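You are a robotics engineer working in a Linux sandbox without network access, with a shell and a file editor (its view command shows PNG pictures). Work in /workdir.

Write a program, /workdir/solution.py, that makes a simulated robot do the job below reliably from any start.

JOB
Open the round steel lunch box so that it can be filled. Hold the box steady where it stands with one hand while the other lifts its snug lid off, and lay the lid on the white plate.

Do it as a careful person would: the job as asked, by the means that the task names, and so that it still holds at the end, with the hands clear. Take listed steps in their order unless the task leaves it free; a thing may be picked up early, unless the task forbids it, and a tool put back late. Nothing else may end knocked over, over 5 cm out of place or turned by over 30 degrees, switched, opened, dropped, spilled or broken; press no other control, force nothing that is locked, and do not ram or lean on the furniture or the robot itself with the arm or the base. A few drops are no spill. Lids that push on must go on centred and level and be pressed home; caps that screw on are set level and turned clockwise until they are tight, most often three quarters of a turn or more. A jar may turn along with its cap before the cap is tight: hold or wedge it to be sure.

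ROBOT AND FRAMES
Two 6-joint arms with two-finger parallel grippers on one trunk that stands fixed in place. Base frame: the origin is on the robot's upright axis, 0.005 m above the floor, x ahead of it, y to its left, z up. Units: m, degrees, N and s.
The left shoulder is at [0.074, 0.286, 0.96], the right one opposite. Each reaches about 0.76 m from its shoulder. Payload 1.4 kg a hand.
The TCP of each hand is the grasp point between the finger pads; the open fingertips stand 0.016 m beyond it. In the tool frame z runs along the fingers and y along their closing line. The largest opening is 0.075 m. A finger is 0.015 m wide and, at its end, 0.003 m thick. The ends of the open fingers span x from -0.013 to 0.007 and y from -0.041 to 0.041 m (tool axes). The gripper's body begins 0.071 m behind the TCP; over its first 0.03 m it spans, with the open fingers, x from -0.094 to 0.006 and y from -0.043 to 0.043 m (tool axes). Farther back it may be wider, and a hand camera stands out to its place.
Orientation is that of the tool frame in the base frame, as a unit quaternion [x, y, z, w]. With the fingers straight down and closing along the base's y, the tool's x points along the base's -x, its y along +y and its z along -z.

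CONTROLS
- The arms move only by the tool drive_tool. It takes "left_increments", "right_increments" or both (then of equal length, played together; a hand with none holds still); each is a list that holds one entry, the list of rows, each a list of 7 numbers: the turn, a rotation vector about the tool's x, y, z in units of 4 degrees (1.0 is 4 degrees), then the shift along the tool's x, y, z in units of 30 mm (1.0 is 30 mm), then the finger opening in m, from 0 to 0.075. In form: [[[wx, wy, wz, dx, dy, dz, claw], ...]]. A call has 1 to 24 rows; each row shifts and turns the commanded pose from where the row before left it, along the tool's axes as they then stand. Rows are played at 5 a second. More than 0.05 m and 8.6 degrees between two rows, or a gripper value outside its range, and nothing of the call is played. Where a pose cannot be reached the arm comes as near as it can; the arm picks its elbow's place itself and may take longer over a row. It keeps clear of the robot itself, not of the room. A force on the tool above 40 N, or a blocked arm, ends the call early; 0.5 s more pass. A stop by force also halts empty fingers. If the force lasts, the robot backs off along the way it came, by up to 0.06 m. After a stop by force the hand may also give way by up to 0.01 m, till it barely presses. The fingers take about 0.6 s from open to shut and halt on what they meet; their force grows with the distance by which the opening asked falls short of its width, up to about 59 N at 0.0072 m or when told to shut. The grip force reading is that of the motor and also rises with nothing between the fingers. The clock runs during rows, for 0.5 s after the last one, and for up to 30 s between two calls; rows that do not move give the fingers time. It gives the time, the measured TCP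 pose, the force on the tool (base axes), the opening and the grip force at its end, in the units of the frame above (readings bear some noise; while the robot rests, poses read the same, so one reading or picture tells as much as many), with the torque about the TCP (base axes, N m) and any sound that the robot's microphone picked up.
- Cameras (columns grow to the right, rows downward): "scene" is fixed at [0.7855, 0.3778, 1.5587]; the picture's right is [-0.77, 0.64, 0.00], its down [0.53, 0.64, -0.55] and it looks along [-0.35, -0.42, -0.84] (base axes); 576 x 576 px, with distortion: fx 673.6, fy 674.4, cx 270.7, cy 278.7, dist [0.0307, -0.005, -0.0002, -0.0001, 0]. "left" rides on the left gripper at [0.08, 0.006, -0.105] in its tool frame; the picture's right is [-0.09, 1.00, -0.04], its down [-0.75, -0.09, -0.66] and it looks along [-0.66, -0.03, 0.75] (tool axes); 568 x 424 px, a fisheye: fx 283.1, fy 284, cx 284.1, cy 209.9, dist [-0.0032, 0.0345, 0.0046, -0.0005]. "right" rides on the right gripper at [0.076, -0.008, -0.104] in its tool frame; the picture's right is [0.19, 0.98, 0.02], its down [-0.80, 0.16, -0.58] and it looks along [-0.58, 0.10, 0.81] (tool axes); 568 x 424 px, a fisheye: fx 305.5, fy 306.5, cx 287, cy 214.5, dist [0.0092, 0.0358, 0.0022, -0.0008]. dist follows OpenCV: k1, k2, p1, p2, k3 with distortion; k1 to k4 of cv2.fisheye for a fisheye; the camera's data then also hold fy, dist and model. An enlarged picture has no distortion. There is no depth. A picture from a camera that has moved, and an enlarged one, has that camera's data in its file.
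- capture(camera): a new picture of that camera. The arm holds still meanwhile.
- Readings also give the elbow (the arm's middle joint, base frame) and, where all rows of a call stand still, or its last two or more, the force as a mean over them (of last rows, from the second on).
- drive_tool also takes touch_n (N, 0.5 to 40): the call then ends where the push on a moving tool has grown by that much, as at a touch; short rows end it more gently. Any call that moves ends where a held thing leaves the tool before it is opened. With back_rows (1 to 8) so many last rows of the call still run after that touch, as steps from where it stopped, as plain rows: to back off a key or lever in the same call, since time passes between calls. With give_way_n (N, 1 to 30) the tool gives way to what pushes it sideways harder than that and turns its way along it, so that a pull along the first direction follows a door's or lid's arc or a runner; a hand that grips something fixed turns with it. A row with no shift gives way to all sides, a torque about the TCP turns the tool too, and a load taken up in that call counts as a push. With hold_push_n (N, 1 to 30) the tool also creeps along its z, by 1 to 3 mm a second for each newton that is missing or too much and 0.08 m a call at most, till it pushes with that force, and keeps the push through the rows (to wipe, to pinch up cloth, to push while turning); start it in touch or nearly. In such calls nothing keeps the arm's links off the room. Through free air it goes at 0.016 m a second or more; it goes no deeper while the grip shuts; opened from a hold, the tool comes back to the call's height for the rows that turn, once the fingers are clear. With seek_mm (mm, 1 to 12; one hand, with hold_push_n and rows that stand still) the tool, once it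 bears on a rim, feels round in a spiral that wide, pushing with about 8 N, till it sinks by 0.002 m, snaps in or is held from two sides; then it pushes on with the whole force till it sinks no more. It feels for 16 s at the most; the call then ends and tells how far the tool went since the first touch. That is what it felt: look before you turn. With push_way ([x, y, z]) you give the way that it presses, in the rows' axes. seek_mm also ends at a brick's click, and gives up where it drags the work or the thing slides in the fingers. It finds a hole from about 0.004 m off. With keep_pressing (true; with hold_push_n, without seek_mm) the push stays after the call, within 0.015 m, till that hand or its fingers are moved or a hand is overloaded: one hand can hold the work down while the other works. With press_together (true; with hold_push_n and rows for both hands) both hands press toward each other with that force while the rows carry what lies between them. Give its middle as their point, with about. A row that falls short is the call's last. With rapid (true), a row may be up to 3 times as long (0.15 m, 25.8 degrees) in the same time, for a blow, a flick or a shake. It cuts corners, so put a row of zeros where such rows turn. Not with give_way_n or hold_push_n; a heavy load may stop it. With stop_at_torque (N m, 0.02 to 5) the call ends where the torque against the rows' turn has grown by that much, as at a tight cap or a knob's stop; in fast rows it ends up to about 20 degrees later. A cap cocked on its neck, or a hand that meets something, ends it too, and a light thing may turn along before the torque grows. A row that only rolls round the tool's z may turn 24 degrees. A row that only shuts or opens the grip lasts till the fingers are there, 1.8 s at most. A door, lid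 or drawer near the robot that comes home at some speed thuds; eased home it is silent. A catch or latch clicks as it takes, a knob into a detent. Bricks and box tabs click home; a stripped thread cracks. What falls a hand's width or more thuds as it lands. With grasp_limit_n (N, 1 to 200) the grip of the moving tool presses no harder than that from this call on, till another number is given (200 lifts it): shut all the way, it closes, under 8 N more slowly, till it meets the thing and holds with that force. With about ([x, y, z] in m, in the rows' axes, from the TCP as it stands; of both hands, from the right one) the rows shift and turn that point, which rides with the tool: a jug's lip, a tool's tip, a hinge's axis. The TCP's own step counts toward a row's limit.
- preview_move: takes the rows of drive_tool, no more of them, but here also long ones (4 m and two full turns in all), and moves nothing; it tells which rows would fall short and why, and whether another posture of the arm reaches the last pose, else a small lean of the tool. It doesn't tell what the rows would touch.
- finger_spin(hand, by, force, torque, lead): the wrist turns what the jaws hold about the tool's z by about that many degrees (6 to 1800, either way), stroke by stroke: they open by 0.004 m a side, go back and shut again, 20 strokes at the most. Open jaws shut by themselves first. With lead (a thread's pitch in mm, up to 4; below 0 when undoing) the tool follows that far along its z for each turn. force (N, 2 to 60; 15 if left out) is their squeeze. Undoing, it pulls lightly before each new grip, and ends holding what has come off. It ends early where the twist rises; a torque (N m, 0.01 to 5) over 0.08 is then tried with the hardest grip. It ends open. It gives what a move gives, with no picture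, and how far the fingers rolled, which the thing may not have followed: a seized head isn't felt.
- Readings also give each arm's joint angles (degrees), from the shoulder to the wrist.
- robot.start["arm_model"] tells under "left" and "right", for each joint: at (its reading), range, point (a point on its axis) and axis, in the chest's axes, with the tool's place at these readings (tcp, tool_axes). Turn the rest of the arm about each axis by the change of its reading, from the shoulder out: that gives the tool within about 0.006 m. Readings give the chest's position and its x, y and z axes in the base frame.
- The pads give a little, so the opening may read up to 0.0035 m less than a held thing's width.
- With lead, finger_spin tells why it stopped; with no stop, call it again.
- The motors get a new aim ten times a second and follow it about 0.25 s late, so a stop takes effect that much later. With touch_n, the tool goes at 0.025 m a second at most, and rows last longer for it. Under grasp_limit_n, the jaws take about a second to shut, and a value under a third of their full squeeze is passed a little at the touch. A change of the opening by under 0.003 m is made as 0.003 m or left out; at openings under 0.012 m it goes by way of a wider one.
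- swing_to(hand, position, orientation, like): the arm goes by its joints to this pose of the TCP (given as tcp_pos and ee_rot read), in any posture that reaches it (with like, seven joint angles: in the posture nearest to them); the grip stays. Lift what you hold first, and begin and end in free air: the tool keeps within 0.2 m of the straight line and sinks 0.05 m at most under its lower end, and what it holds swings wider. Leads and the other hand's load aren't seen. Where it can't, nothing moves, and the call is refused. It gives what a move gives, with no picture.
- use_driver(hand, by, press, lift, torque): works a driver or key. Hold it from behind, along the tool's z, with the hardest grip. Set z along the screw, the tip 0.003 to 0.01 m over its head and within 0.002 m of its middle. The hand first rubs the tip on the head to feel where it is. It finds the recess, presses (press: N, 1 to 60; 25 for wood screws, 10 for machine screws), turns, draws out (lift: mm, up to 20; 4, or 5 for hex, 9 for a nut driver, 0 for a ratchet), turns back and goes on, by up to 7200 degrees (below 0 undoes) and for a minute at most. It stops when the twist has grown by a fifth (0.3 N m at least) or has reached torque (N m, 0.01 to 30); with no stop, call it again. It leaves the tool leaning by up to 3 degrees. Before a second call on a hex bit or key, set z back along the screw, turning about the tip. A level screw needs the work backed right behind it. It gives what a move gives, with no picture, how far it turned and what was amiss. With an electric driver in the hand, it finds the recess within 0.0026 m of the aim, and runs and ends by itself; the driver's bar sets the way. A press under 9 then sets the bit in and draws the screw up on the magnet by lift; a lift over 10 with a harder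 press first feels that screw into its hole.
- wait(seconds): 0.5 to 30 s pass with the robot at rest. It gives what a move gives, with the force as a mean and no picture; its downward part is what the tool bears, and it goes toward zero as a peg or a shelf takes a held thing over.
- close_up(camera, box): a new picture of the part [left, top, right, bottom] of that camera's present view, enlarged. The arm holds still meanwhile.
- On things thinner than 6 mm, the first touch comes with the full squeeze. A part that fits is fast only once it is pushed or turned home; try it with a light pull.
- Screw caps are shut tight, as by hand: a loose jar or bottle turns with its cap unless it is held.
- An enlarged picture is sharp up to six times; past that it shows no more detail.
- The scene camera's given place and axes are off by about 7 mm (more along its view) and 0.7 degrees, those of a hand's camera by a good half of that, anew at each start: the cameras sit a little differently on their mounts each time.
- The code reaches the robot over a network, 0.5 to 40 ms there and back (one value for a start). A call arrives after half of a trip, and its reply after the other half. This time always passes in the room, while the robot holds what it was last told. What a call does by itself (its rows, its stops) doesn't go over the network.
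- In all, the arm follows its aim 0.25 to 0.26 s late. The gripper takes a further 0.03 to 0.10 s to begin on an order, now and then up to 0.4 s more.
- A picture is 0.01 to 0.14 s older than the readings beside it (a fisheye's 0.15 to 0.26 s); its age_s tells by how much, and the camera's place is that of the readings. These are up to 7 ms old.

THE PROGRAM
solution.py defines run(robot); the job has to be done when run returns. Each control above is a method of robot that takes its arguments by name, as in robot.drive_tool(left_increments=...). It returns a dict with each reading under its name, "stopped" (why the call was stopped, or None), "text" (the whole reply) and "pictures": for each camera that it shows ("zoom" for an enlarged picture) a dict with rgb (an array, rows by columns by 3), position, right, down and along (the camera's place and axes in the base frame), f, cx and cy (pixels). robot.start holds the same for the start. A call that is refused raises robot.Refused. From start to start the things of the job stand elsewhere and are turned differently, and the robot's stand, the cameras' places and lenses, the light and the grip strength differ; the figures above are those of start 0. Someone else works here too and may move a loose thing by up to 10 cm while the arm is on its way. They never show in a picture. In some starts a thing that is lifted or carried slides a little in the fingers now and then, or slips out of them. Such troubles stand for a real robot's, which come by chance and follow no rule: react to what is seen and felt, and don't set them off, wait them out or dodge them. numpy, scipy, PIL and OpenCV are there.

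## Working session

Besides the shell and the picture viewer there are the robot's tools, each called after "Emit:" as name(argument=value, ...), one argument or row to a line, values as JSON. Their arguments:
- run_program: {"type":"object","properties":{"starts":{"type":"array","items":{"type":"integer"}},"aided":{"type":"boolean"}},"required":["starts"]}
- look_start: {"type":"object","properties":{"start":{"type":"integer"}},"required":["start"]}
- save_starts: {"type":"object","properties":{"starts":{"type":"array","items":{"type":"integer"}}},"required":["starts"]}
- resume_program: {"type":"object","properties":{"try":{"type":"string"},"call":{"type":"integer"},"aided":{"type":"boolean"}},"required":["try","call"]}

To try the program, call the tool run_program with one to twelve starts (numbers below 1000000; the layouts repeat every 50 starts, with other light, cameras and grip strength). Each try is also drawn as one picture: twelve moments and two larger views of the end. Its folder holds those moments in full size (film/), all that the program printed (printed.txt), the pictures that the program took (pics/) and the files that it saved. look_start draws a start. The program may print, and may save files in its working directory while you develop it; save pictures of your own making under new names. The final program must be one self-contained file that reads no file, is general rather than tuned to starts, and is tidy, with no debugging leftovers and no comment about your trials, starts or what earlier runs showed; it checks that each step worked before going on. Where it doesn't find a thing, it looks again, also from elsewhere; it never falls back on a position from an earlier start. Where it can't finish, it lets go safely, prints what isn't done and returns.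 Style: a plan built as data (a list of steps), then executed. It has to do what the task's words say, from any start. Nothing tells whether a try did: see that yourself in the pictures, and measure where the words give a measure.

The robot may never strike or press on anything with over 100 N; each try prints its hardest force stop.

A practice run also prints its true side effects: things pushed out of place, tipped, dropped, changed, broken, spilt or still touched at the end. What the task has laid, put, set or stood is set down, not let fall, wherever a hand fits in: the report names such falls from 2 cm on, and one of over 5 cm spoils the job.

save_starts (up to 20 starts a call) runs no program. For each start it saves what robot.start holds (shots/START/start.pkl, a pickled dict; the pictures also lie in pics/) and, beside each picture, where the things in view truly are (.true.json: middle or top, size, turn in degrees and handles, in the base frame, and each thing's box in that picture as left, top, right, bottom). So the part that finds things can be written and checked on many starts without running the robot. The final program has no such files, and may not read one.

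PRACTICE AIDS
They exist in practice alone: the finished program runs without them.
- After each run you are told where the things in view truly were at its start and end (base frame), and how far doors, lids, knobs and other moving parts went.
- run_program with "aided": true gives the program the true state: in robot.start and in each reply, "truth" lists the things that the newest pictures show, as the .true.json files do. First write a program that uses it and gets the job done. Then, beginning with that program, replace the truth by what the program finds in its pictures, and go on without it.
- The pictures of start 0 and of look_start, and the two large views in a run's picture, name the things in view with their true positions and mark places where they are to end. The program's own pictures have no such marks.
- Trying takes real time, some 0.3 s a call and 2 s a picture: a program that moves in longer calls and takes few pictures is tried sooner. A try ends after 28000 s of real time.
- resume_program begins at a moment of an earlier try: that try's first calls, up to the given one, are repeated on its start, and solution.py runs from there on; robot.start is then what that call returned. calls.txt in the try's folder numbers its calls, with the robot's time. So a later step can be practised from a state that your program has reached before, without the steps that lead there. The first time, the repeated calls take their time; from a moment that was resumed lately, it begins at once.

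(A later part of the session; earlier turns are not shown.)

```bash
cd /workdir && cat src/c_motion.py src/d_plan.py
```

```text
# ---------------------------------------------------------------------- arms

JOINTS = [0, 1, 3, 4, 5, 6]
STICKY = [1, 2]
CLAW_STEP = 0.0031
STIFFNESS = np.radians([80.0, 80.0, 80.0, 14.0, 14.0, 14.0])  # N m a degree
FRICTION_LAG = np.array([0.25, 0.9, 0.45, 0.35, 0.35, 0.3])      # degrees, first guess


class Arm:
    """Model and state of one arm. A pose is (position, axes)."""

    def __init__(self, start, name):
        model = start["arm_model"][name]
        chest, origin = np.array(start["chest axes"]).T, np.array(start["chest position"])
        self.name = name
        self.zero = np.array(model["at"])[JOINTS]
        self.low, self.high = np.array(model["range"])[JOINTS].T
        self.points = np.array(model["point"])[JOINTS] @ chest.T + origin
        self.axes = unit(np.array(model["axis"])[JOINTS] @ chest.T)
        self.tool = chest @ model["tcp"] + origin, turn(rotvec_of(chest @ np.array(model["tool_axes"]).T))
        self.read(start)
        self.aim = self.parked = self.joints
        self.claw = min(self.width, WIDE_OPEN)
        self.lag = np.array([-FRICTION_LAG, FRICTION_LAG])
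        self.first_view = start["pictures"][name], self.pose
        self.camera_error = np.zeros(3)

    def read(self, reply):
        self.pose = (np.array(reply[f"{self.name}_tcp_pos"]),
                     Rotation.from_quat(reply[f"{self.name}_ee_rot"]).as_matrix())
        self.width = reply[f"{self.name}_grip_width"]
        self.force = np.array(reply[f"{self.name}_contact_force"])
        self.joints = self.solve(self.pose, np.array(reply[f"{self.name}_joint angles"])[JOINTS], -2.0)[0]

    def place_of(self, point):
        return self.pose[0] + self.pose[1] @ point

    def view(self):
        """The data of the hand's camera where it is now."""
        pic, (position, axes) = self.first_view
        turned = self.pose[1] @ axes.T
        return {**pic, **{key: turned @ pic[key] for key in ("right", "down", "along")},
                "position": self.pose[0] + turned @ (pic["position"] - position)}

    def chain(self, joints):
        """Tool pose, and a point and the direction of each joint's axis."""
        turned, moved, points, axes = np.eye(3), np.zeros(3), [], []
        for step, point, axis in zip(turn(self.axes * np.radians(joints - self.zero)[:, None]), self.points, self.axes):
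            points.append(turned @ point + moved)
            axes.append(turned @ axis)
            turned, moved = turned @ step, turned @ (point - step @ point) + moved
        return (turned @ self.tool[0] + moved, turned @ self.tool[1]), np.array(points), np.array(axes)

    def solve(self, pose, joints, margin=0.5, fine=False):
        """Joints nearest to the pose, beginning with the given ones, and the miss in m.

        A fine move leaves the stickiest joints alone, and cares for the place more than for the turn.
        """
        weight = 0.04 if fine else 0.2
        for _ in range(40):
            (position, axes), points, directions = self.chain(joints)
            miss = np.r_[pose[0] - position, weight * rotvec_of(pose[1] @ axes.T)]
            jacobian = np.vstack([np.cross(directions, position - points).T, weight * directions.T])
            pull = jacobian.T @ miss
            jacobian[:, (joints <= self.low + margin) & (pull < 0) | (joints >= self.high - margin) & (pull > 0)] = 0
            jacobian[:, STICKY] *= not fine
            damping = 1e-5 + 0.02 * np.linalg.norm(miss)
            step = np.degrees(np.linalg.solve(jacobian.T @ jacobian + damping * np.eye(6), jacobian.T @ miss))
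            largest = np.abs(step).max()
            if largest < 0.005:
                break
            joints = np.clip(joints + step * min(1.0, 20.0 / largest), self.low + margin, self.high - margin)
        return joints, np.linalg.norm(miss)

    def swung(self, pose, length):
        """The pose after the first joint alone has carried the hand so far toward the other arm."""
        step = turn(self.axes[0] * length / apart(pose[0], self.points[0]))
        return self.points[0] + step @ (pose[0] - self.points[0]), step @ pose[1]

    def line_to(self, pose, speed):
        """Joints along a straight way from the present pose, a row's length apart."""
        shift, rotvec = pose[0] - self.pose[0], rotvec_of(pose[1] @ self.pose[1].T)
        length = max(np.linalg.norm(shift), 0.15 * np.linalg.norm(rotvec))
        trimmed = self.solve(pose, self.joints, fine=True)[0]
        if length < 0.015 and distance(self.chain(trimmed)[0], pose) < 0.003:
            return self.sweep_to(trimmed)
        path = [self.joints]
        for s in eased(length / speed):
            path.append(self.solve((self.pose[0] + s * shift, turn(s * rotvec) @ self.pose[1]), path[-1])[0])

    def sweep_to(self, joints):
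        """Joints turning evenly from the present ones to the given ones."""
        shares = np.r_[0.0, eased(np.abs(joints - self.joints).max() / 25.0)]
        return self.joints + shares[:, None] * (joints - self.joints)

    def ahead(self, way):
        """How far each joint's aim must lead it for a move one way (-1), the other (1), or none."""
        return self.lag.mean(0) + way * (self.lag[1] - self.lag[0]) / 2

    def lead(self, path):
        """Aims for a path, each as far ahead as the joint's friction holds it back."""
        way = np.clip((path[-1] - path[0]) / 0.12, -1, 1)
        steps = np.diff(path, axis=0)
        way = np.where(np.abs(steps) > 0.05, np.sign(steps), way)
        if len(way) > 2:
            way[-1] = way[-2]
        return path[1:] + self.ahead(way)

    def learn_lag(self, path):
        """After a move through free air, note how far each joint stayed behind."""
        way = np.sign(self.aim - path[-1] - self.lag.mean(0))
        behind = np.clip(way * (self.aim - self.joints), 0.0, 2.2 * FRICTION_LAG)
        for j in np.flatnonzero(np.abs(path[-1] - path[0]) > 0.12):
            side = int(way[j] > 0)
            self.lag[side, j] += 0.4 * (way[j] * behind[j] - self.lag[side, j])

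    def lean_to(self, pose, force, point, count):
        """Aims that end so far past a pose that the soft joints push with a force at a point."""
        joints = self.solve(pose, self.joints)[0]
        _, points, axes = self.chain(joints)
        strain = np.cross(axes, point - points) @ force / STIFFNESS
        way = np.clip((joints - self.joints) / 0.5, -1, 1)
        return np.linspace(self.aim, joints + self.ahead(way) + strain, count + 1)[1:]

    def rows(self, aims, claw):
        """Rows for drive_tool from aim to aim; the fingers go to claw in steps that they can make."""
        positions, axes = map(np.array, zip(*(self.chain(aim)[0] for aim in aims)))
        turns = rotvec_of(axes[:-1].transpose(0, 2, 1) @ axes[1:])
        shifts = np.einsum("ni,nij->nj", np.diff(positions, axis=0), axes[:-1])
        steps = np.clip(abs(claw - self.claw) // CLAW_STEP, 1, len(turns))
        shares = np.ceil(np.arange(1, len(aims)) * steps / len(turns)) / steps
        claws = np.clip(self.claw + shares * (claw - self.claw), 0.0, WIDE_OPEN)
        return np.column_stack([np.degrees(turns) / 4, shifts / 0.03, claws])


def eased(seconds):
    """Shares of a way, one for each row, with a soft start and end."""
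    count = max(3, int(np.ceil(5 * seconds)))
    return 0.5 - 0.5 * np.cos(np.pi * np.arange(1, count + 1) / count)


def calls_for(aims, claws, count):
    """Cut joint aims into calls of drive_tool: for each, its rows and last aim by arm."""
    count = max([count, *map(len, aims.values())])
    paths = {arm: [arm.aim, *aims.get(arm, [])] for arm in {**aims, **claws}}
    times = np.arange(count + 1.0)
    curves = {arm: interp1d(times, path + path[-1:] * (count + 1 - len(path)), axis=0) for arm, path in paths.items()}
    while True:
        rows = {arm: arm.rows(curve(times), claws.get(arm, arm.claw)) for arm, curve in curves.items()}
        sizes = np.linalg.norm([own[:, :6].reshape(-1, 2, 3) for own in rows.values()], axis=-1)
        too_long = (sizes > [2.0, 1.5]).any((0, 2))
        if not too_long.any():
            break
        times = np.sort(np.r_[times, (times[:-1] + times[1:])[too_long] / 2])
    return [{arm: (rows[arm][first:first + 24], curves[arm](times[:first + 25][-1])) for arm in paths}
            for first in range(0, len(times) - 1, 24)]


def increments(call):
    return {f"{arm.name}_increments": [rows.tolist()] for arm, (rows, _) in call.items()}


class Rig:
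    """The robot's two arms and its cameras."""

    def __init__(self, robot):
        self.robot = robot
        self.left, self.right = Arm(robot.start, "left"), Arm(robot.start, "right")
        self.sounds = ""

    def in_reach(self, call):
        return "fall short" not in self.robot.preview_move(**increments(call))["text"]

    def can_play(self, aims, claws=None):
        return self.in_reach(calls_for(aims, claws or {}, 1)[0])

    def play(self, aims, claws=None, count=1):
        """Play joint aims and finger openings, by arm, over at least count rows."""
        for call in calls_for(aims, claws or {}, count):
            require(self.in_reach(call), "a move is out of reach")
            reply = self.robot.drive_tool(**increments(call))
            self.left.read(reply)
            self.right.read(reply)
            self.sounds += f" {reply.get('heard') or ''}"
            for arm, (rows, aim) in call.items():
                arm.aim, arm.claw = arm.joints if reply["stopped"] else aim, rows[-1, 6]
            require(not reply["stopped"], reply["stopped"])

    def glide(self, poses, claws=None, speed=0.06, free=True):
        """Move straight to the poses; free says that nothing is touched on the way."""
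        paths = {arm: arm.line_to(pose, speed) for arm, pose in poses.items()}
        self.play({arm: arm.lead(path) for arm, path in paths.items()}, claws)
        for arm in poses if free else ():
            arm.learn_lag(paths[arm])

    def sweep(self, joints):
        """Turn the joints evenly to the given ones, and open the fingers."""
        self.play({arm: arm.lead(arm.sweep_to(own)) for arm, own in joints.items()}, dict.fromkeys(joints, WIDE_OPEN))

    def reach(self, poses, claws=None, speed=0.06, within=0.002):
        """Glide through free air and make up what is missing."""
        for _ in range(3):
            self.glide(poses, claws, speed)
            poses = {arm: pose for arm, pose in poses.items() if np.linalg.norm(arm.pose[0] - pose[0]) > within}
            if not poses:
                break

    def overview(self):
        return self.robot.capture(camera="scene")["pictures"]["scene"]

    def close_up(self, arm, points):
        """An enlarged picture that shows the points, from the arm's camera or else the scene's."""
        box = frame_for(arm.view() if arm else self.robot.start["pictures"]["scene"], points)
        pic = self.robot.close_up(camera=arm.name if arm else "scene", box=box)["pictures"]["zoom"]
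        if arm:
            pic["position"] = pic["position"] - arm.pose[1] @ arm.camera_error
        return pic

    def calibrate(self, arm):
        """Find from the open fingers in its picture how far a hand's camera is off its given place."""
        position, axes = arm.pose
        corners = [(x, y, z) for x, z in ((0.015, 0.03), (-0.04, -0.03), (0.005, -0.04)) for y in (-0.062, 0.062)]
        pic = self.close_up(arm, position + np.array(corners) @ axes.T)
        local = {**pic, **{key: pic[key] @ axes for key in ("right", "down", "along")},
                 "position": (pic["position"] - position) @ axes}
        tips = fit_outline(local, finger_outline, Sighting(TIP), 0.01, 0.6)
        arm.camera_error = arm.camera_error + tips.centre - TIP
        return tips.score


# ------------------------------------------------------------ where hands go

HOLD_PITCH, HOLD_DEPTH = 20.0, 0.012    # holding hand: degrees down, m under the rim
PRY_PITCH, PRY_DEPTH = -3.0, 0.010      # lid hand while it pries
GRIP_PITCH, GRIP_DEPTH = 11.0, 0.027    # the same while it takes the lid, m in from the wall
LAY_PITCH, LEAVE_PITCH = 22.0, 42.0     # while it sets the lid down and slips out from under it
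STAND_OFF = 0.035
HOVER = 0.09
CARRY_HEIGHT = 0.115


def level_axes(way, pitch):
    """Tool along a heading and pitched down, with a level closing line."""
    y = heading(way + 90.0)
    z = turn(y * np.radians(pitch)) @ heading(way)
    return np.column_stack([np.cross(y, z), y, z])


def upright_axes(way, pitch):
    """The same with one finger above the other, and the camera to the right."""
    return level_axes(way, pitch) @ turn([0.0, 0.0, -np.pi / 2])


def lower_tip(opening):
    """The inner end of the lower finger of an upright hand, in the tool frame."""
    return TIP + [0.0, opening / 2, 0.0]


@dataclass
class Stance:
    """Headings (degrees) of the push across the box and of the two hands."""
    push: float
    lid_way: float
    lid_lean: float
    hold_way: float

    def holder(self, box, gap=0.0, rise=0.0):
        back = np.sqrt(BOX_RADIUS ** 2 - WIDE_OPEN ** 2 / 4) + gap
        return box.pose_with(UP * (rise - HOLD_DEPTH) - heading(self.hold_way) * back,
                             level_axes(self.hold_way, HOLD_PITCH), OTHER_TIP)

    def lifter(self, box, gap=0.0, height=-PRY_DEPTH, pitch=PRY_PITCH, opening=0.0):
        axes = (turn(heading(self.push + 90.0) * np.radians(pitch))
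                @ turn(heading(self.push) * np.radians(-self.lid_lean)) @ upright_axes(self.lid_way, 0.0))
        square = min(gap, 0.012)
        offset = UP * height - heading(self.push) * (BOX_RADIUS + square) - heading(self.lid_way) * (gap - square)
        return box.pose_with(offset, axes, lower_tip(opening))


def clearance(pose, opening, bottle):
    """Gap between a hand's outline and the bottle, seen from above."""
    outline = [(x, side * (opening / 2 + thick), z) for side in (1, -1)
               for z, thick, back in ((0.016, 0.003, 0.0), (-0.015, 0.012, -0.025), (-0.045, 0.02, -0.055),
                                      (-0.07, 0.03, -0.095), (-0.1, 0.02, -0.09))
               for x in (0.007, back / 2, back)]
    outline += [(x, y, z) for z in (-0.13, -0.17, -0.21) for x in (-0.085, 0.0) for y in (-0.04, 0.04)]
    return apart(np.array(outline) @ pose[1].T + pose[0], bottle).min() - BOTTLE_RADIUS


def posture(arm, pose, seed=None):
    """Joints for a pose and a cost that grows as they near their limits."""
    seed = np.array([15.0, 60.0, 80.0, -30.0, 50.0, 90.0 if arm.name == "left" else -30.0]) if seed is None else seed
    joints, miss = arm.solve(pose, seed)
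    room = np.minimum(joints - arm.low, arm.high - joints)
    return joints, 1000 * miss + np.maximum(1 - room / [10, 8, 55, 8, 22, 8], 0) ** 2 @ [3, 3, 10, 3, 3, 3]


def choose_stance(lifter, holder, centre, bottle):
    """The most nearly opposed pair of hand poses that is in reach and clear of the bottle."""
    box = Sighting(centre)

    def cost_of(arm, pose, opening):
        return posture(arm, pose)[1] + 6 * max(1 - clearance(pose, opening, bottle) / 0.045, 0) ** 2

    hold_costs = {way: cost_of(holder, Stance(0, 0, 0, way).holder(box), WIDE_OPEN)
                  for way in np.arange(50.0, 111.0, 2.0)}
    best, least = None, np.inf
    for askew, lean, push in product((18.0, 10.0, 22.0), (0.0, 8.0, 16.0), np.arange(-114.0, -65.0, 3.0)):
        hold_cost, hold_way = min((cost + ((push + 180 - way) / 28) ** 4 + ((push + 180 - way) / 40) ** 2, way) for way, cost in hold_costs.items())
        cost = hold_cost + ((askew - 16) / 10) ** 2 + (lean / 16) ** 2 + ((push + 88) / 60) ** 2
        if cost < least:
            stance = Stance(push, push + askew, lean, hold_way)
            cost += cost_of(lifter, stance.lifter(box), 0.0) + 0.1 * posture(lifter, stance.lifter(box, STAND_OFF))[1]
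            if cost < least:
                best, least = stance, cost
    return best, least


def lay_pose(plate, way, lid, height):
    """Pose that has the held lid sloping down to its far edge, so high above the plate's floor."""
    far_edge = lid + [0.0, 0.0, LID_RADIUS]
    offset = heading(way) * (LID_RADIUS - 0.005) + UP * (height - PLATE_DEPTH)
    return plate.pose_with(offset, upright_axes(way, LAY_PITCH), far_edge)


def choose_lay_way(arm, plate, lid, bottle):
    """The heading from which the lid is best laid on the plate."""
    def cost(way):
        poses = [lay_pose(plate, way, lid, height) for height in (0.0, CARRY_HEIGHT)]
        return (sum(posture(arm, pose, arm.joints)[1] for pose in poses) + ((way + 35) / 40) ** 2
                + 6 * max(1 - clearance(poses[0], LID_EDGE, bottle) / 0.045, 0) ** 2)

    return min(np.arange(-75.0, 16.0, 10.0), key=cost)


def choose_detour(start, end, lid, bottle):
    """A pose between two others by way of which hand and lid keep clear of the bottle."""
    def between(a, b, share):
        return a[0] + share * (b[0] - a[0]), turn(share * rotvec_of(b[1] @ a[1].T)) @ a[1]

    def room(pose):
        return min(clearance(pose, LID_EDGE, bottle), apart(pose[0] + pose[1] @ lid, bottle) - LID_RADIUS - BOTTLE_RADIUS)

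    def least_room(via):
        return min(0.04, *(room(between(via, pose, share)) for pose in (start, end) for share in (0.0, 0.3, 0.6)))

    position, axes = between(start, end, 0.4)
    position[2] = start[0][2]
    return max(((position - [back, 0.0, 0.0], axes) for back in (0.0, 0.015, 0.03, 0.045)), key=least_room)
```

```bash
cd /workdir && cat src/e_job.py
```

```text
# ------------------------------------------------------------------- the job

SHUT, LOOSE, HELD, LAID = "shut", "loose", "held", "laid"
FIRST_PUSH = 13.0            # N asked of each arm until the hold is seen to be good
PUSHES = (27.0, 32.0, 37.0)  # and then, by attempt
HEAVES = (0.5, 2.0, 2.8)


class Job:
    """What is known of the things, and the steps that work on them."""

    def __init__(self, robot):
        self.rig = Rig(robot)
        self.lifter, self.holder = self.arms = self.rig.left, self.rig.right
        self.state = SHUT
        self.box = self.plate = self.bottle = None  # places by the scene's camera
        self.seen = {}                              # the box by each hand's camera
        self.stance = self.contacts = None
        self.push = self.push_way = self.heave = 0.0
        self.attempts = 0
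        self.lid = self.dish = self.lay_way = None  # the held lid in the tool frame; the plate by the hand's camera

    # looking

    def picture_of_box(self, arm, shift):
        return self.rig.close_up(arm, drum(self.seen[arm].centre, LID_RADIUS + shift, -BOX_HEIGHT, LID_EDGE + shift + 0.005))

    def look(self, arm, shift=0.008, lean=3.0):
        box = self.seen[arm]
        box = fit_shut_box(self.picture_of_box(arm, shift), box, shift, lean)
        require(box.score > 0.28, f"the {arm.name} camera does not show the box where it was")
        self.seen[arm] = box
        dbg(self, arm)

    def lid_lift(self, *likely):
        """Look how far the lid's edge is up."""
        box = self.seen[self.lifter]
        box = fit_loose_lid(self.picture_of_box(self.lifter, 0.012), box, self.stance.push, likely)
        require(box.score > 0.24, "the left camera does not show the box where it was")
        self.seen[self.lifter] = box
        dbg(self, self.lifter)
        return box.shape[2]

    def fingertip(self):
        """The lifter's lower tip against the box: depth under the rim, bearing of the box's middle, and pitch."""
        box, arm = self.seen[self.lifter], self.lifter
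        offset = box.offset_of(arm.place_of(lower_tip(arm.width)))
        return -offset[2], bearing(-offset), np.degrees(np.arcsin(arm.pose[1][:, 1] @ turn(box.tilt) @ unit(flat(offset))))

    # moving

    def home_in(self, arm, place, claw):
        """Move and look by turns until a hand's own camera shows it at its place by the box."""
        for _ in range(3):
            self.rig.reach({arm: place(self.seen[arm])}, {arm: claw}, speed=0.04)
            self.look(arm)
            miss = distance(arm.pose, place(self.seen[arm]))
            if miss < 0.003:
                break
        require(miss < 0.006, f"the {arm.name} hand does not get to its place by the box")

    def touch(self, place, claw):
        """Bring the lifter's lower fingertip against the wall, and the box lightly against the holder."""
        arm = self.lifter
        self.home_in(arm, lambda box: arm.swung(place(box), -0.011), claw)
        gap = (place(self.seen[arm])[0] - arm.pose[0]) @ unit(arm.swung(arm.pose, 0.01)[0] - arm.pose[0])
        self.contacts = {arm: arm.swung(arm.pose, gap), self.holder: self.holder.pose}
        self.push_way = self.stance.push
        self.press(2.0)

    def leaning(self, push, count):
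        across = push * heading(self.push_way)
        forces = across + UP * self.heave, -across
        return {arm: arm.lean_to(self.contacts[arm], force, self.seen[arm].centre - UP * PRY_DEPTH, count)
                for arm, force in zip(self.arms, forces)}

    def allowed(self, push):
        """Whether the arms' aims for this push keep clear of each other."""
        aims = self.leaning(push, 1)
        call = {arm: calls_for({arm: aim}, {}, 1)[0][arm][0] for arm, aim in aims.items()}
        waits = {arm: np.tile([0.0] * 6 + [arm.claw], (len(call[other]), 1)) for arm, other in (self.arms, self.arms[::-1])}
        return self.rig.in_reach({self.holder: (np.vstack([call[self.holder], waits[self.holder]]), None),
                                  self.lifter: (np.vstack([waits[self.lifter], call[self.lifter]]), None)})

    def press(self, push, claws=None, count=6):
        """Press the box between the hands, as hard as asked or as the robot allows."""
        most = max(self.push, FIRST_PUSH)
        while most < push and self.allowed(most + 2.5):
            most += 2.0
        push = min(push, most)
        while push > FIRST_PUSH and not (self.allowed(push + 0.5) and self.rig.can_play(self.leaning(push, count), claws)):
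            push -= 1.0
        self.push = max(push, self.push)
        self.rig.play(self.leaning(push, count), claws)
        self.push = push

    def relax(self):
        self.heave = 0.0
        if self.push > 3.0:
            self.rig.play({}, {self.holder: WIDE_OPEN})
            self.press(1.0, count=8)

    def back_off(self):
        """Stop pressing and take the lifter's fingertips clear of box and lid."""
        arm = self.lifter
        self.relax()
        if self.contacts:
            self.contacts, self.push = None, 0.0
            self.rig.glide({arm: (arm.pose[0] - heading(self.stance.push) * 0.018, arm.pose[1])}, speed=0.03, free=False)

    def withdraw(self):
        """Take the hands back along their fingers, up, and to where they were parked."""
        with suppress(Setback):
            self.back_off()
        out = [arm for arm in self.arms if np.abs(arm.joints - arm.parked).max() > 5.0]
        low = [arm for arm in out if arm.pose[0][2] < self.box[2] + HOVER - 0.03]
        if low:
            self.rig.glide({arm: (arm.pose[0] - 0.04 * flat(arm.pose[1][:, 2]), arm.pose[1]) for arm in low},
                           speed=0.04, free=False)
            self.rig.glide({arm: (flat(arm.pose[0]) + UP * (self.box[2] + HOVER + 0.02), arm.pose[1]) for arm in low}, speed=0.1)
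        if out:
            self.rig.sweep({arm: arm.parked for arm in out})

    # the steps

    def survey(self):
        self.withdraw()
        pic = self.rig.overview()
        self.plate, score = spot_plate(pic, grid(*WORK_AREA, USUAL_TABLE_HEIGHT + PLATE_HEIGHT, 0.004))
        require(score > 0.3, "the plate is not to be seen")
        places = grid(*WORK_AREA, USUAL_TABLE_HEIGHT + BOX_HEIGHT, 0.003)
        self.box, score = spot_lid(pic, box_outline, places[apart(places, self.plate) > 0.12])
        self.bottle = find_bottle({**self.rig.robot.start["pictures"], "scene": pic}.values(), USUAL_TABLE_HEIGHT)

    def hover(self):
        box = self.seen[self.lifter] = Sighting(self.box)
        stance, _ = choose_stance(*self.arms, self.box, self.bottle)
        poses = stance.lifter(box, 0.05, HOVER, 10.0), stance.holder(box, 0.05, HOVER)
        self.rig.sweep({arm: posture(arm, pose)[0] for arm, pose in zip(self.arms, poses)})
        for arm in self.arms:
            self.rig.calibrate(arm)
        self.look(self.lifter, 0.035, 6.0)
        self.seen[self.holder] = Sighting(flat(self.seen[self.lifter].centre) + UP * self.box[2])
        self.stance, _ = choose_stance(*self.arms, self.seen[self.holder].centre, self.bottle)
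        dbg(self)

    def close_in(self):
        self.back_off()
        stance, seen = self.stance, self.seen
        self.rig.glide({self.lifter: stance.lifter(seen[self.lifter], STAND_OFF, 0.008, 2.0),
                        self.holder: stance.holder(seen[self.holder], STAND_OFF, 0.018)},
                       {self.lifter: 0.0, self.holder: WIDE_OPEN}, speed=0.08)
        self.look(self.holder, 0.03, 7.0)
        self.look(self.lifter, 0.02, 5.0)
        self.rig.glide({self.holder: stance.holder(seen[self.holder], 0.014)})
        self.look(self.holder)
        self.home_in(self.holder, partial(stance.holder, gap=0.001), WIDE_OPEN)

    def hold(self):
        self.touch(self.stance.lifter, 0.0)
        self.press(FIRST_PUSH)
        self.check_hold()
        self.press(PUSHES[min(self.attempts, len(PUSHES) - 1)])
        self.rig.play({}, {self.holder: WIDE_OPEN - CLAW_STEP})
        for _ in range(3):
            miss = self.check_hold() - PRY_PITCH
            if abs(miss) < 1.0:
                break
            position, axes = self.contacts[self.lifter]
            self.contacts[self.lifter] = position, turn(heading(self.stance.push - 90.0) * np.radians(miss)) @ axes
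            self.press(self.push, count=4)

    def check_hold(self):
        """Make sure that the box stands squarely between the hands; gives the lifter's pitch."""
        self.look(self.lifter, 0.012, 5.0)
        depth, way, pitch = self.fingertip()
        squeeze = (self.holder.force - self.lifter.force) @ heading(self.stance.push) / 2
        dbg('N %.0f/%.0f' % (squeeze, self.push))
        require(squeeze > 0.4 * self.push, "the box is not between the hands")
        require(0.004 < depth < 0.018 and abs(way - self.stance.push) < 22 and abs(pitch - PRY_PITCH) < 6,
                "the fingertips do not bear well on the box")
        self.push_way = way
        return pitch

    def pry(self):
        position, axes = self.contacts[self.lifter]
        spread = self.fingertip()[0] + 0.004
        for self.heave in HEAVES:
            self.contacts[self.lifter] = position - axes[:, 1] * (spread / 2 + 0.002), axes
            self.press(PUSHES[min(self.attempts, len(PUSHES) - 1)], {self.lifter: spread}, count=10)
            popped = self.rig.sounds.rfind("pop") > self.rig.sounds.rfind("snap")
            dbg('N %.0f/%.0f' % ((self.holder.force - self.lifter.force) @ heading(self.stance.push) / 2, self.push))
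            if self.lid_lift(0.0, 0.005, 0.01) > 0.003 or popped:
                self.state = LOOSE
                return
            spread += 0.004
        self.attempts += 1
        raise Setback("the lid has not come up")

    def slip_under(self):
        arm, stance = self.lifter, replace(self.stance, lid_lean=0.0)
        self.back_off()
        self.touch(partial(stance.lifter, height=-0.009, pitch=GRIP_PITCH, opening=WIDE_OPEN), WIDE_OPEN)
        self.look(arm)
        self.rig.play({}, {arm: max(WIDE_OPEN - 2 * (self.fingertip()[0] + 0.011), 0.026)}, count=10)
        self.lid_lift(0.0, 0.005, 0.01, 0.015)
        if self.fingertip()[0] > -0.004:
            self.state = SHUT
        require(self.state == LOOSE, "the fingertip has not lifted the lid's edge")

    def grip(self):
        arm, stance = self.lifter, replace(self.stance, lid_lean=0.0)
        self.rig.glide({arm: stance.lifter(self.seen[arm], -GRIP_DEPTH, 0.011, GRIP_PITCH, arm.claw)}, speed=0.02, free=False)
        self.rig.play({}, {arm: 0.0}, count=8)
        require(0.007 < arm.width < 0.018, "the lid is not between the fingers")
        self.state = HELD
        self.lid = (self.seen[arm].centre + heading(stance.push) * 0.006 - arm.pose[0]) @ arm.pose[1]
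        self.lid[1] = arm.width / 2 + 0.001

    def check_grip(self):
        """Make sure that the lid is still in the fingers, and see how it sits there."""
        arm = self.lifter
        require(arm.width > 0.006, "the lid has slipped out")
        guess = Sighting(arm.place_of(self.lid), np.cross(arm.pose[1][:, 1], UP))
        lid = fit_outline(self.rig.close_up(arm, drum(guess.centre, LID_RADIUS + 0.02, -0.02, 0.03)), lid_outline, guess, (0.012, 0.012, 0.006), 3.0)
        dbg(self.lid * 1000, (lid.centre - arm.pose[0]) @ arm.pose[1] * 1000)
        if lid.score > 0.4:
            self.lid[::2] = ((lid.centre - arm.pose[0]) @ arm.pose[1])[::2]

    def lift(self):
        arm = self.lifter
        self.rig.glide({arm: (arm.pose[0] + UP * 0.05 - heading(self.stance.lid_way) * 0.025, arm.pose[1])}, speed=0.03)
        self.check_grip()

    def carry(self):
        arm, box = self.lifter, self.seen[self.lifter]
        self.dish = Sighting(self.plate + box.centre - self.box, box.tilt)
        self.lay_way = choose_lay_way(arm, self.dish, self.lid, self.bottle)
        end = lay_pose(self.dish, self.lay_way, self.lid, CARRY_HEIGHT)
        for pose in choose_detour(arm.pose, end, self.lid, self.bottle), end:
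            self.rig.glide({arm: pose}, speed=0.08)

    def lower(self):
        arm = self.lifter
        for height, shift in (0.035, 0.03), (0.0, 0.01):
            self.dish = fit_outline(self.rig.close_up(arm, drum(self.dish.centre, PLATE_RADIUS + shift + 0.01)), plate_outline, self.dish, shift, 4.0)
            require(self.dish.score > 0.3, "the plate is not where it was")
            self.rig.glide({arm: lay_pose(self.dish, self.lay_way, self.lid, height)}, speed=0.04, free=height > 0)
            if height:
                self.check_grip()

    def let_go(self):
        """Lower the lid's near edge on the lower finger and draw that out from under it."""
        arm, way = self.lifter, heading(self.lay_way)
        position, axes = lay_pose(self.dish, self.lay_way, self.lid, 0.0)
        near = flat(self.dish.offset_of(position + axes @ lower_tip(LID_EDGE)))
        self.state = LAID
        for back, height in (0.012, 0.005), (0.037, 0.007), (0.072, 0.09):
            pose = self.dish.pose_with(near - way * back + UP * (height - PLATE_DEPTH),
                                       upright_axes(self.lay_way, LEAVE_PITCH), lower_tip(0.05))
            self.rig.glide({arm: pose}, {arm: 0.05}, speed=0.03, free=False)

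    def inspect(self):
        self.withdraw()
        self.rig.overview()
        self.rig.close_up(None, drum(self.plate, PLATE_RADIUS + 0.035))


@dataclass
class Step:
    name: str
    action: object
    states: tuple  # states of the lid in which it is needed
    fallback: object  # the action to go back to if it fails


ANY = (SHUT, LOOSE, HELD, LAID)
PLAN = [
    Step("find the box and the plate", Job.survey, ANY, Job.survey),
    Step("bring the hands over the box", Job.hover, (SHUT, LOOSE), Job.survey),
    Step("put the hands on both sides of the box", Job.close_in, (SHUT, LOOSE), Job.survey),
    Step("hold the box", Job.hold, (SHUT,), Job.close_in),
    Step("pry the lid loose", Job.pry, (SHUT,), Job.close_in),
    Step("get a finger under the lid", Job.slip_under, (LOOSE,), Job.close_in),
    Step("grip the lid", Job.grip, (LOOSE,), Job.survey),
    Step("lift the lid off", Job.lift, (HELD,), Job.survey),
    Step("carry the lid to the plate", Job.carry, (HELD,), Job.survey),
    Step("lower the lid on to the plate", Job.lower, (HELD,), Job.survey),
    Step("let go of the lid", Job.let_go, (HELD,), Job.inspect),
    Step("see that the lid lies on the plate", Job.inspect, ANY, Job.survey),
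]


def run(robot):
    job = Job(robot)
    actions = [step.action for step in PLAN]
    index = setbacks = 0
    while index < len(PLAN):
        step = PLAN[index]
        try:
            if job.state in step.states:
                step.action(job)
            index += 1
        except (Setback, robot.Refused) as why:
            print(f"Could not {step.name}: {why}")
            setbacks += 1
            if setbacks > 4 or job.state == HELD:
                return
            index = actions.index(step.fallback)
```

```bash
cd /workdir && cat dev/wrap.py dev/mk.sh dev/s.sh dev/ed.py; ls dev; ls
```

```text
# ===== development wrapper =====
import pickle as _pk, inspect as _ins, traceback as _tb
np.set_printoptions(precision=3,suppress=True,linewidth=160)
_f=lambda v,k=1000:','.join(f'{x*k:.0f}' for x in v)
class _Spy:
    def __init__(s,r):
        s._r=r;s.start=r.start;s.Refused=r.Refused;s.log=[];s.truth={};s.last=r.start;s.out=open('trace.txt','w');s.n=0;s._note(r.start)
    def _note(s,r):
        for t in r.get('truth') or []: s.truth[t['name']]=t
    def things(s):
        return ' '.join(f"{n.split()[-1]} {_f(t['centre'])} y{t['yaw']:.0f} t{t['tilt']}" for n,t in s.truth.items() if 'lunch' in n)
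    def __getattr__(s,name):
        def call(**kw):
            r=getattr(s._r,name)(**kw);s.n+=1
            if name=='preview_move':
                if 'short' in r['text']: open('texts.txt','a').write(f'#{s.n} '+r['text']+'\n')
                return r
            s._note(r)
            tag='/'.join([f.function for f in _ins.stack(0)[1:8] if f.function not in('play','glide','reach','overview','close_up','picture_of_box','_pl','run','_run','<module>','call','carry_out','_run_code','_run_module_as_main','<lambda>','<listcomp>')][:2][::-1])
            if name in('capture','close_up'):
                pic=list(r['pictures'].values())[0];pic['_i']=len(s.log)
                s.log.append(dict(tag=tag,cam=kw['camera'],pic=pic,truth=dict(s.truth),fits=[],read={k:v for k,v in s.last.items() if k not in('pictures','text','truth','arm_model')}))
                print(s.n,tag,'PIC',len(s.log)-1,kw['camera'],s.things(),file=s.out,flush=True)
            elif 'clock' in r:
                s.last=r;open('texts.txt','a').write(''.join(f'#{s.n} {l}\n' for l in r['text'].split('\n') if not l.startswith(('left_','right_','clock','chest','truth','left joints','right joints'))))
                print(s.n,tag,f"t{r['clock']:.0f}",' | '.join(f"{h[0].upper()} {_f(r[h+'_tcp_pos'])} F {_f(r[h+'_contact_force'],1)} w{r[h+'_grip_width']*1000:.1f} g{r[h+'_grip_force']:.0f}" for h in('left','right')),r['stopped'] or '',file=s.out,flush=True)
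                if r['stopped']: print('  [stop]',s.n,tag,r['stopped'][:90])
            return r
        return call
_depth=[0]
def _wrapfit(name):
    f=globals()[name]
    def g(pic,*a,**k):
        _depth[0]+=1
        try: r=f(pic,*a,**k)
        finally: _depth[0]-=1
        if '_i' in pic and not _depth[0]:
            o,kw,guess={'fit_shut_box':lambda:('box_outline',{},a[0]),'fit_loose_lid':lambda:('loose_outline',{'way':a[1]},a[0]),'fit_outline':lambda:(a[0].__name__,{},a[1])}[name]()
            if o!='finger_outline': _spy.log[pic['_i']]['fits'].append((o,kw,vars(guess),vars(r)))
            print('     fit',o[:-8],_f(r.centre),'moved',_f(r.centre-guess.centre),'tilt',np.degrees(r.tilt[:2]).round(1),'shape',_f(r.shape),'score %.2f'%r.score,file=_spy.out,flush=True)
        return r
    globals()[name]=g
for _n in('fit_outline','fit_shut_box','fit_loose_lid'): _wrapfit(_n)
_play=Rig.play;_J=[]
def _pl(self,aims=None,claws=None,*a,**k):
    q0={arm:arm.joints.copy() for arm in (aims or {})}
    r=_play(self,aims,claws,*a,**k)
    for arm in q0: _J.append((_spy.n,arm.name,q0[arm],np.array(aims[arm]),arm.joints.copy(),r))
    return r
Rig.play=_pl
def dbg(*a):
    if isinstance(a[0],Job):
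        j=a[0]
        if len(a)==1: a=('stance',*map(int,vars(j.stance).values()),'bottle',_f(j.bottle))
        else:
            arm=a[1];o=j.seen[arm].offset_of(arm.place_of(lower_tip(arm.width) if arm is j.lifter else OTHER_TIP))
            a=('s%.2f r%.0f z%.1f a%.0f'%(j.seen[arm].score,np.hypot(*o[:2])*1000,o[2]*1000,bearing(-o))+(' p%.1f'%j.fingertip()[2] if arm is j.lifter else ''),)
    print('     ',*a,file=_spy.out,flush=True)
_run=run
def run(robot):
    global _spy
    _spy=_Spy(robot)
    try: _run(_spy)
    except Setback as e: print("FAILURE",e)
    except Exception: print(_tb.format_exc()[-700:])
    _pk.dump(_spy.log,open('log.pkl','wb'));_pk.dump(_J,open('j.pkl','wb'))
#!/bin/bash
cd /workdir; cat src/[a-e]_*.py > dev/sol.py
if [ "$1" = dev ]; then cat dev/sol.py dev/wrap.py > solution.py; fi
if [ "$1" = final ]; then cp dev/sol.py solution.py; fi
#!/bin/bash
python3 /workdir/dev/sm.py "$@" | sed -E 's/lift [-0-9]+,[-0-9]+,/l/g; s/ 0\.[0-9]+ z/ z/g; s/\([-0-9,]+\)//g; s/0\.([0-9][0-9])/.\1/g'
def sub(f,a,b):
    f='/workdir/'+f
    s=open(f).read(); assert s.count(a)==1,(f,a,s.count(a)); open(f,'w').write(s.replace(a,b))
A,B,C,D,E='src/a_head.py','src/b_vision.py','src/c_motion.py','src/d_plan.py','src/e_job.py'
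b1.py
b2.py
cap.pkl
e1.py
e2.py
e3.py
e4.py
e5.py
e6.py
e7.py
e8.py
ed.py
fing.pkl
kid.py
kid2.py
layouts.pkl
layouts.py
lib.py
m1.png
m2.png
mk.sh
mont.py
ov.py
reach.py
s.sh
sm.py
sol.py
t1.py
t10.py
t11.py
t12.py
t13.py
t14.py
t15.py
t16.py
t2.py
t3.py
t4.py
t5.py
t6.py
t7.py
t8.py
t9.py
tn.sh
tp.sh
tq.sh
tr.sh
v.py
vf.py
wrap.py
x1.py
x2.py
x3.py
dev
pics
runs
shots
solution.py
src
start0
```

```bash
cd /workdir && grep -l spot_lid dev/*.py; cat dev/lib.py; for f in $(grep -l spot_lid dev/t*.py); do echo "== $f"; cat $f; done; ls shots; ls runs | tail -20; cat dev/sm.py; cat dev/tn.sh
```

```text
dev/sol.py
dev/t1.py
dev/t2.py
import numpy as np, cv2, pickle
from scipy.spatial.transform import Rotation as Rot
from scipy.optimize import least_squares
np.set_printoptions(precision=4, suppress=True, linewidth=160)
UP=np.array([0,0,1.0])
def unit(v): v=np.asarray(v,float); return v/np.linalg.norm(v)
def heading(a): a=np.radians(a); return np.array([np.cos(a),np.sin(a),0])
def tool_axes(yaw,pitch,roll=0):
    """z along heading yaw, pitched down; roll 0: camera underneath, closing line level"""
    z=heading(yaw)*np.cos(np.radians(pitch))-UP*np.sin(np.radians(pitch))
    y=heading(yaw+90)
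    return np.column_stack([np.cross(y,z),y,z])@Rot.from_euler('z',roll,degrees=True).as_matrix()
class Kin:
    def __init__(s,start,hand):
        m=start['arm_model'][hand]; k=[0,1,3,4,5,6]; s.k=k
        C=np.array(start['chest axes']).T; c=np.array(start['chest position'])
        s.at=np.array(m['at'])[k]; s.rng=np.array(m['range'])[k]
        s.pt=np.array(m['point'])[k]@C.T+c; s.ax=np.array([unit(a) for a in np.array(m['axis'])[k]@C.T])
        s.tcp=C@np.array(m['tcp'])+c; s.R=Rot.from_matrix(C@np.array(m['tool_axes']).T).as_matrix()
    def fk(s,q,full=False):
        R=np.eye(3);t=np.zeros(3);P=[];A=[]
        Rs=Rot.from_rotvec(s.ax*np.radians(np.asarray(q)-s.at)[:,None]).as_matrix()
        for Ri,p,a in zip(Rs,s.pt,s.ax):
            P.append(R@p+t);A.append(R@a)
            t=R@(p-Ri@p)+t;R=R@Ri
        if full: return R@s.tcp+t,R@s.R,np.array(P),np.array(A)
        return R@s.tcp+t,R@s.R
    def ik(s,p,R,q0=None,margin=2):
        q=np.array(s.at if q0 is None else q0,float)
        for i in range(60):
            pp,RR,P,A=s.fk(q,True)
            e=np.r_[p-pp,0.2*Rot.from_matrix(R@RR.T).as_rotvec()]
            if np.linalg.norm(e)<1e-4: break
            J=np.vstack([np.cross(A,pp-P).T,0.2*A.T])
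            d=np.degrees(np.linalg.solve(J.T@J+2e-4*np.eye(6),J.T@e))
            d*=min(1,20/np.abs(d).max())
            q=np.clip(q+d,s.rng[:,0]+margin,s.rng[:,1]-margin)
        return q,np.linalg.norm(e)
class Bot:
    def __init__(s,robot):
        s.robot=robot; s.last=robot.start; s.truth={}
        s.note(robot.start)
        s.cmd={h:s.pose(h) for h in('left','right')}
        s.claw={h:min(0.075,robot.start[h+'_grip_width']) for h in('left','right')}
        s.log=[];s.calls=[];s.kin={h:Kin(robot.start,h) for h in('left','right')}
    def note(s,r):
        if 'left_tcp_pos' in r or 'right_tcp_pos' in r: s.last={**s.last,**r}
        for t in r.get('truth') or []: s.truth[t['name']]=t
        return r
    def pose(s,h): return np.array(s.last[h+'_tcp_pos']),Rot.from_quat(s.last[h+'_ee_rot']).as_matrix()
    def rows(s,h,p=None,R=None,claw=None,step=0.03,turn=6,n=None,hold=0):
        p0,R0=s.cmd[h]; p=p0 if p is None else np.asarray(p,float); R=R0 if R is None else R
        c0=s.claw[h]; claw=c0 if claw is None else claw
        w=Rot.from_matrix(R0.T@R).as_rotvec()
        if n is None: n=int(max(1,np.ceil(np.linalg.norm(p-p0)/step),np.ceil(np.degrees(np.linalg.norm(w))/turn)))
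        out=[]
        for i in range(n):
            Ri=R0@Rot.from_rotvec(w*i/n).as_matrix()
            out.append([*(np.degrees(w)/n/4),*(Ri.T@(p-p0)/n/0.03),c0+(claw-c0)*(i+1)/n])
        out+=[[0]*6+[claw]]*hold
        s.cmd[h]=(p,R); s.claw[h]=claw
        return [[float(x) for x in r[:6]]+[float(np.clip(r[6],0,0.075))] for r in out]
    def play(s,rows,**kw):
        n=max(len(r) for r in rows.values())
        rows={h:r+[[0]*6+[r[-1][6]]]*(n-len(r)) for h,r in rows.items()}
        for i in range(0,n,24):
            r=s.note(s.robot.drive_tool(**{h+'_increments':[v[i:i+24]] for h,v in rows.items()},**kw))
            if r['stopped']:
                print('STOPPED',r['stopped'])
                if 'now the measured' in r['stopped']:
                    for h in rows: s.cmd[h]=s.pose(h)
                break
        s.calls.append(dict(cmd=dict(s.cmd),read={k:v for k,v in r.items() if k not in('pictures','text','truth')}))
        return r
    def move(s,h,p=None,R=None,claw=None,step=0.03,turn=6,n=None,hold=0,tag='',**kw):
        r=s.play({h:s.rows(h,p,R,claw,step,turn,n,hold)},**kw)
        if tag is not None: s.show(h,tag)
        return r
    def show(s,h,tag=''):
        p,R=s.pose(h);pc,Rc=s.cmd[h];L=s.last
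        print(f"{tag} {h[0]} t={L['clock']:.1f} p={p} err={np.round((p-pc)*1000,1)} rot={np.round(np.degrees(Rot.from_matrix(R@Rc.T).as_rotvec()),1)} F={L[h+'_contact_force']} w={L[h+'_grip_width']} g={L[h+'_grip_force']}")
    def snap(s,cam,box=None,tag=''):
        r=s.note(s.robot.capture(camera=cam) if box is None else s.robot.close_up(camera=cam,box=[int(b) for b in box]))
        pic=list(r['pictures'].values())[0]
        s.log.append(dict(tag=tag,cam=cam,pic=pic,truth=dict(s.truth),read={k:v for k,v in s.last.items() if k not in('pictures','text','truth')}))
        return pic
    def things(s,tag=''):
        print('   ',tag,' | '.join(f"{n.split()[-1]} {t['centre']} yaw {t['yaw']} tilt {t['tilt']}" for n,t in s.truth.items() if 'lunch' in n))
    def loaded(s,h,p,R,f,at):
        K=s.kin[h]; q,_=K.ik(p,R,s.q(h),0); p0,R0,P,A=K.fk(q,True)
        tau=np.cross(A,at-P)@f
        p1,R1=K.fk(q+np.degrees(tau/np.array([80,80,80,14,14,14])))
        return p+p1-p0,R1@R0.T@R
    def line(s,tag=''):
        L=s.last; o=f"{tag:7s}"
        for h in('left','right'):
            p,R=s.pose(h);pc,Rc=s.cmd[h]
            f=lambda v:','.join(f'{x:.0f}' for x in v)
            o+=f" {h[0].upper()} p {f(p*1000)} e {f((p-pc)*1000)} F {f(L[h+'_contact_force'])} w {L[h+'_grip_width']*1000:.1f} g {L[h+'_grip_force']:.0f} |"
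        for n,t in s.truth.items():
            if 'lunch' in n: o+=f" {n.split()[-1]} {f(np.array(t['centre'])*1000)} y{t['yaw']:.0f} t{t['tilt']}"
        print(o)
    def q(s,h): return np.array(s.last[h+'_joint angles'])[[0,1,3,4,5,6]]
    def save(s): pickle.dump(s.log,open('log.pkl','wb'));pickle.dump(s.calls,open('calls.pkl','wb'))
def project(pic,P):
    P=np.asarray(P,float); d=P-pic['position']
    x,y,z=d@pic['right'],d@pic['down'],d@pic['along']
    k=pic.get('dist'); m=pic.get('model')
    if m=='fisheye':
        r=np.hypot(x,y)+1e-12; t=np.arctan2(r,z); t2=t*t
        g=t*(1+t2*(k[0]+t2*(k[1]+t2*(k[2]+t2*k[3]))))/r; u,v=x*g,y*g
    else:
        u,v=x/z,y/z
        if k is not None:
            r2=u*u+v*v; g=1+r2*(k[0]+r2*(k[1]+r2*k[4]))
            u,v=u*g+2*k[2]*u*v+k[3]*(r2+2*u*u),v*g+k[2]*(r2+2*v*v)+2*k[3]*u*v
    return np.stack([pic['f']*u+pic['cx'],pic.get('fy',pic['f'])*v+pic['cy']],-1)
def zoom_on(b,cam,pic,P,rad,tag=''):
    c=project(pic,P); r=rad*pic['f']/np.linalg.norm(P-pic['position']); H,W=pic['rgb'].shape[:2]
    r=min(r,H/2-1); c=np.clip(c,r,[W-r,H-r])
    return b.snap(cam,[c[0]-r,c[1]-r,c[0]+r,c[1]+r],tag)
== dev/t1.py
from sol import *
import pickle,json,time,glob,sys
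np.set_printoptions(precision=3,suppress=True,linewidth=160)
for s in sorted(int(d.split('/')[-1]) for d in glob.glob('../shots/*')):
    if len(sys.argv)>1 and s<int(sys.argv[1]): continue
    d=pickle.load(open(f'../shots/{s}/start.pkl','rb'));T={}
    for c in('scene','left','right'):
        for t in json.load(open(f'../shots/{s}/pics/000_{c}.true.json'))['things']: T[t['name']]=np.array(t['centre'])
    pic=d['pictures']['scene'];t0=time.time()
    p,ps=spot_plate(pic,grid(*WORK_AREA,0.745+0.019,0.004))
    G=grid(*WORK_AREA,0.845,0.004)
    b,bs=spot_lid(pic,box_outline,G)
    b2,bs2=spot_lid(pic,box_outline,G[apart(G,b)>0.03])
    pf,_,pq=fit_outline(pic,plate_outline,p,0.015)
    bf,_,bq=fit_outline(pic,box_outline,b,0.012)
    k=find_bottle(d['pictures'].values(),0.745)
    mm=lambda v:np.round(v*1000).astype(int)
    print(s,'plate %.2f'%ps,mm(pf-T['snack plate']-[0,0,.0095]),'%.2f'%pq,'box',mm(b-T['steel lunch box']-[0,0,.05]),'%.2f/%.2f'%(bs,bs2),mm(bf-T['steel lunch box']-[0,0,.05]),'%.2f'%bq,'bot',None if k is None else mm(k-T['steel lunch box'])[:2],mm(k-T['nozzle cap'])[:2] if k is not None and 'nozzle cap' in T else '')
print(time.time()-t0)
== dev/t2.py
from sol import *
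import pickle,json,time,glob,sys
from multiprocessing import Pool
np.set_printoptions(precision=3,suppress=True,linewidth=160)
mm=lambda v:np.round(v*1000).astype(int)
def one(s):
    d=pickle.load(open(f'../shots/{s}/start.pkl','rb'));T={}
    for c in('scene','left','right'):
        for t in json.load(open(f'../shots/{s}/pics/000_{c}.true.json'))['things']: T[t['name']]=np.array(t['centre'])
    pic=d['pictures']['scene']; B=T['steel lunch box']+[0,0,.05]; P=T['snack plate']+[0,0,.0095]
    p,ps=spot_plate(pic,grid(*WORK_AREA,0.745+0.019,0.004))
    G=grid(*WORK_AREA,0.845,0.003)
    b,bs=spot_lid(pic,box_outline,G[apart(G,B)<0.05])
    b2,bs2=spot_lid(pic,box_outline,G[(apart(G,B)>0.05)&(apart(G,p)>0.12)])
    if bs<1.4*bs2: print(s,'plate %.2f'%ps,mm(p-P),'box',mm(b-B),'%.2f/%.2f'%(bs,bs2),mm(b2-B),mm(b2),flush=True)
    return [apart(p,P),apart(b,B),ps,bs,bs2]
r=np.array(Pool(2).map(one,sorted(int(d.split('/')[-1]) for d in glob.glob('../shots/*'))))
print(np.percentile(r,[0,10,50,90,100],axis=0))
0
1
10
101
102
105
109
11
111
118
12
120
122
123
126
13
14
15
16
17
18
19
2
20
21
22
23
24
25
26
27
28
29
3
4
5
50
51
52
53
54
55
56
57
58
59
6
60
61
62
63
64
65
66
67
68
69
7
70
71
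72
73
74
75
76
77
78
79
8
9
033_start14
033_start15
033_start19
033_start2
033_start61
034_start11
034_start111
034_start61
035_start111
035_start16
035_start17
035_start18
035_start21
035_start23
035_start24
035_start25
035_start26
035_start27
035_start28
035_start29
# one-paragraph summary for each run
import sys,os,re,glob
def runs(r):
    n,_,st=r.partition('s')
    return sorted(glob.glob(f'/workdir/runs/{int(n):03d}_start{st or "*"}'),key=lambda d:int(d.split('start')[-1]))
for a in sys.argv[1:]:
  for d in runs(a):
    out=[];tag='';low=1
    for l in open(d+'/trace.txt'):
        w=l.split()
        if l[0].isdigit():
            tag=w[1]
            if tag=='grip' and 'w11' not in l and float(re.search(r' w([\d.]+)',l).group(1))<20: out.append('GRIP'+re.search(r' w([\d.]+)',l).group(1))
            continue
        if re.match(r's0\.',w[0]):
            if 'lid_lift' not in tag: low=min(low,float(w[0][1:]))
            if 'check_hold' in tag: out.append('H '+' '.join(w[2:]))
            if tag=='slip_under/look': out.append('| S '+' '.join(w[1:3]))
            if 'lid_lift' in tag: out.append(w[2])
        elif w[0]=='stance': out.append('/'.join(w[1:5]))
        elif w[0]=='N': out.append('N'+w[1])
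        elif w[:2]==['fit','loose']: out.append('lift '+w[-3]+' '+w[-1])
        elif w[:2]==['fit','plate']: out.append('P'+w[-1])
        elif w[:2]==['fit','lid']: out.append('L'+w[-1]+'('+w[4]+')')
    print(d.split('start')[-1]+':',' '.join(out),'min',low)
#!/bin/bash
# tn.sh RUNsSTART from to : trace lines
d=/workdir/runs/$(printf %03d ${1%s*})_start${1#*s}
awk -v a=$2 -v b=$3 '/^[0-9]/{on=($1>=a && $1<=b)} on' $d/trace.txt | grep -v "fit box" | sed -E 's/ left / /; s/moved [^ ]+ tilt [^s]*shape//; s/ y-?[0-9]+ t([0-9]+)/ t\1/g; s/^([0-9]+) [a-z_]+\/([a-z_]+)/\1 \2/; s/score //; s/ t[0-9]+ L/ L/' | ( [ "$4" = R ] && cat || sed -E 's/\| R [^s]*//' ) | tr '\n' '~' | sed -E 's/ *~ +/ | /g' | tr '~' '\n' | cut -c1-200
```

```bash
cd /workdir && bash dev/mk.sh && cd dev && time python3 t2.py
```

```text
118 plate 0.80 [ 5  6 -7] box [-1 -3 -8] 0.34/0.28 [ -76 -231   -8] [ 537 -162  845]
[[0.003 0.003 0.484 0.336 0.163]
 [0.005 0.005 0.621 0.404 0.181]
 [0.01  0.01  0.783 0.51  0.206]
 [0.02  0.024 0.831 0.581 0.246]
 [0.037 0.031 0.851 0.628 0.343]]
real	1m1.507s
user	1m47.012s
sys	0m10.476s
```

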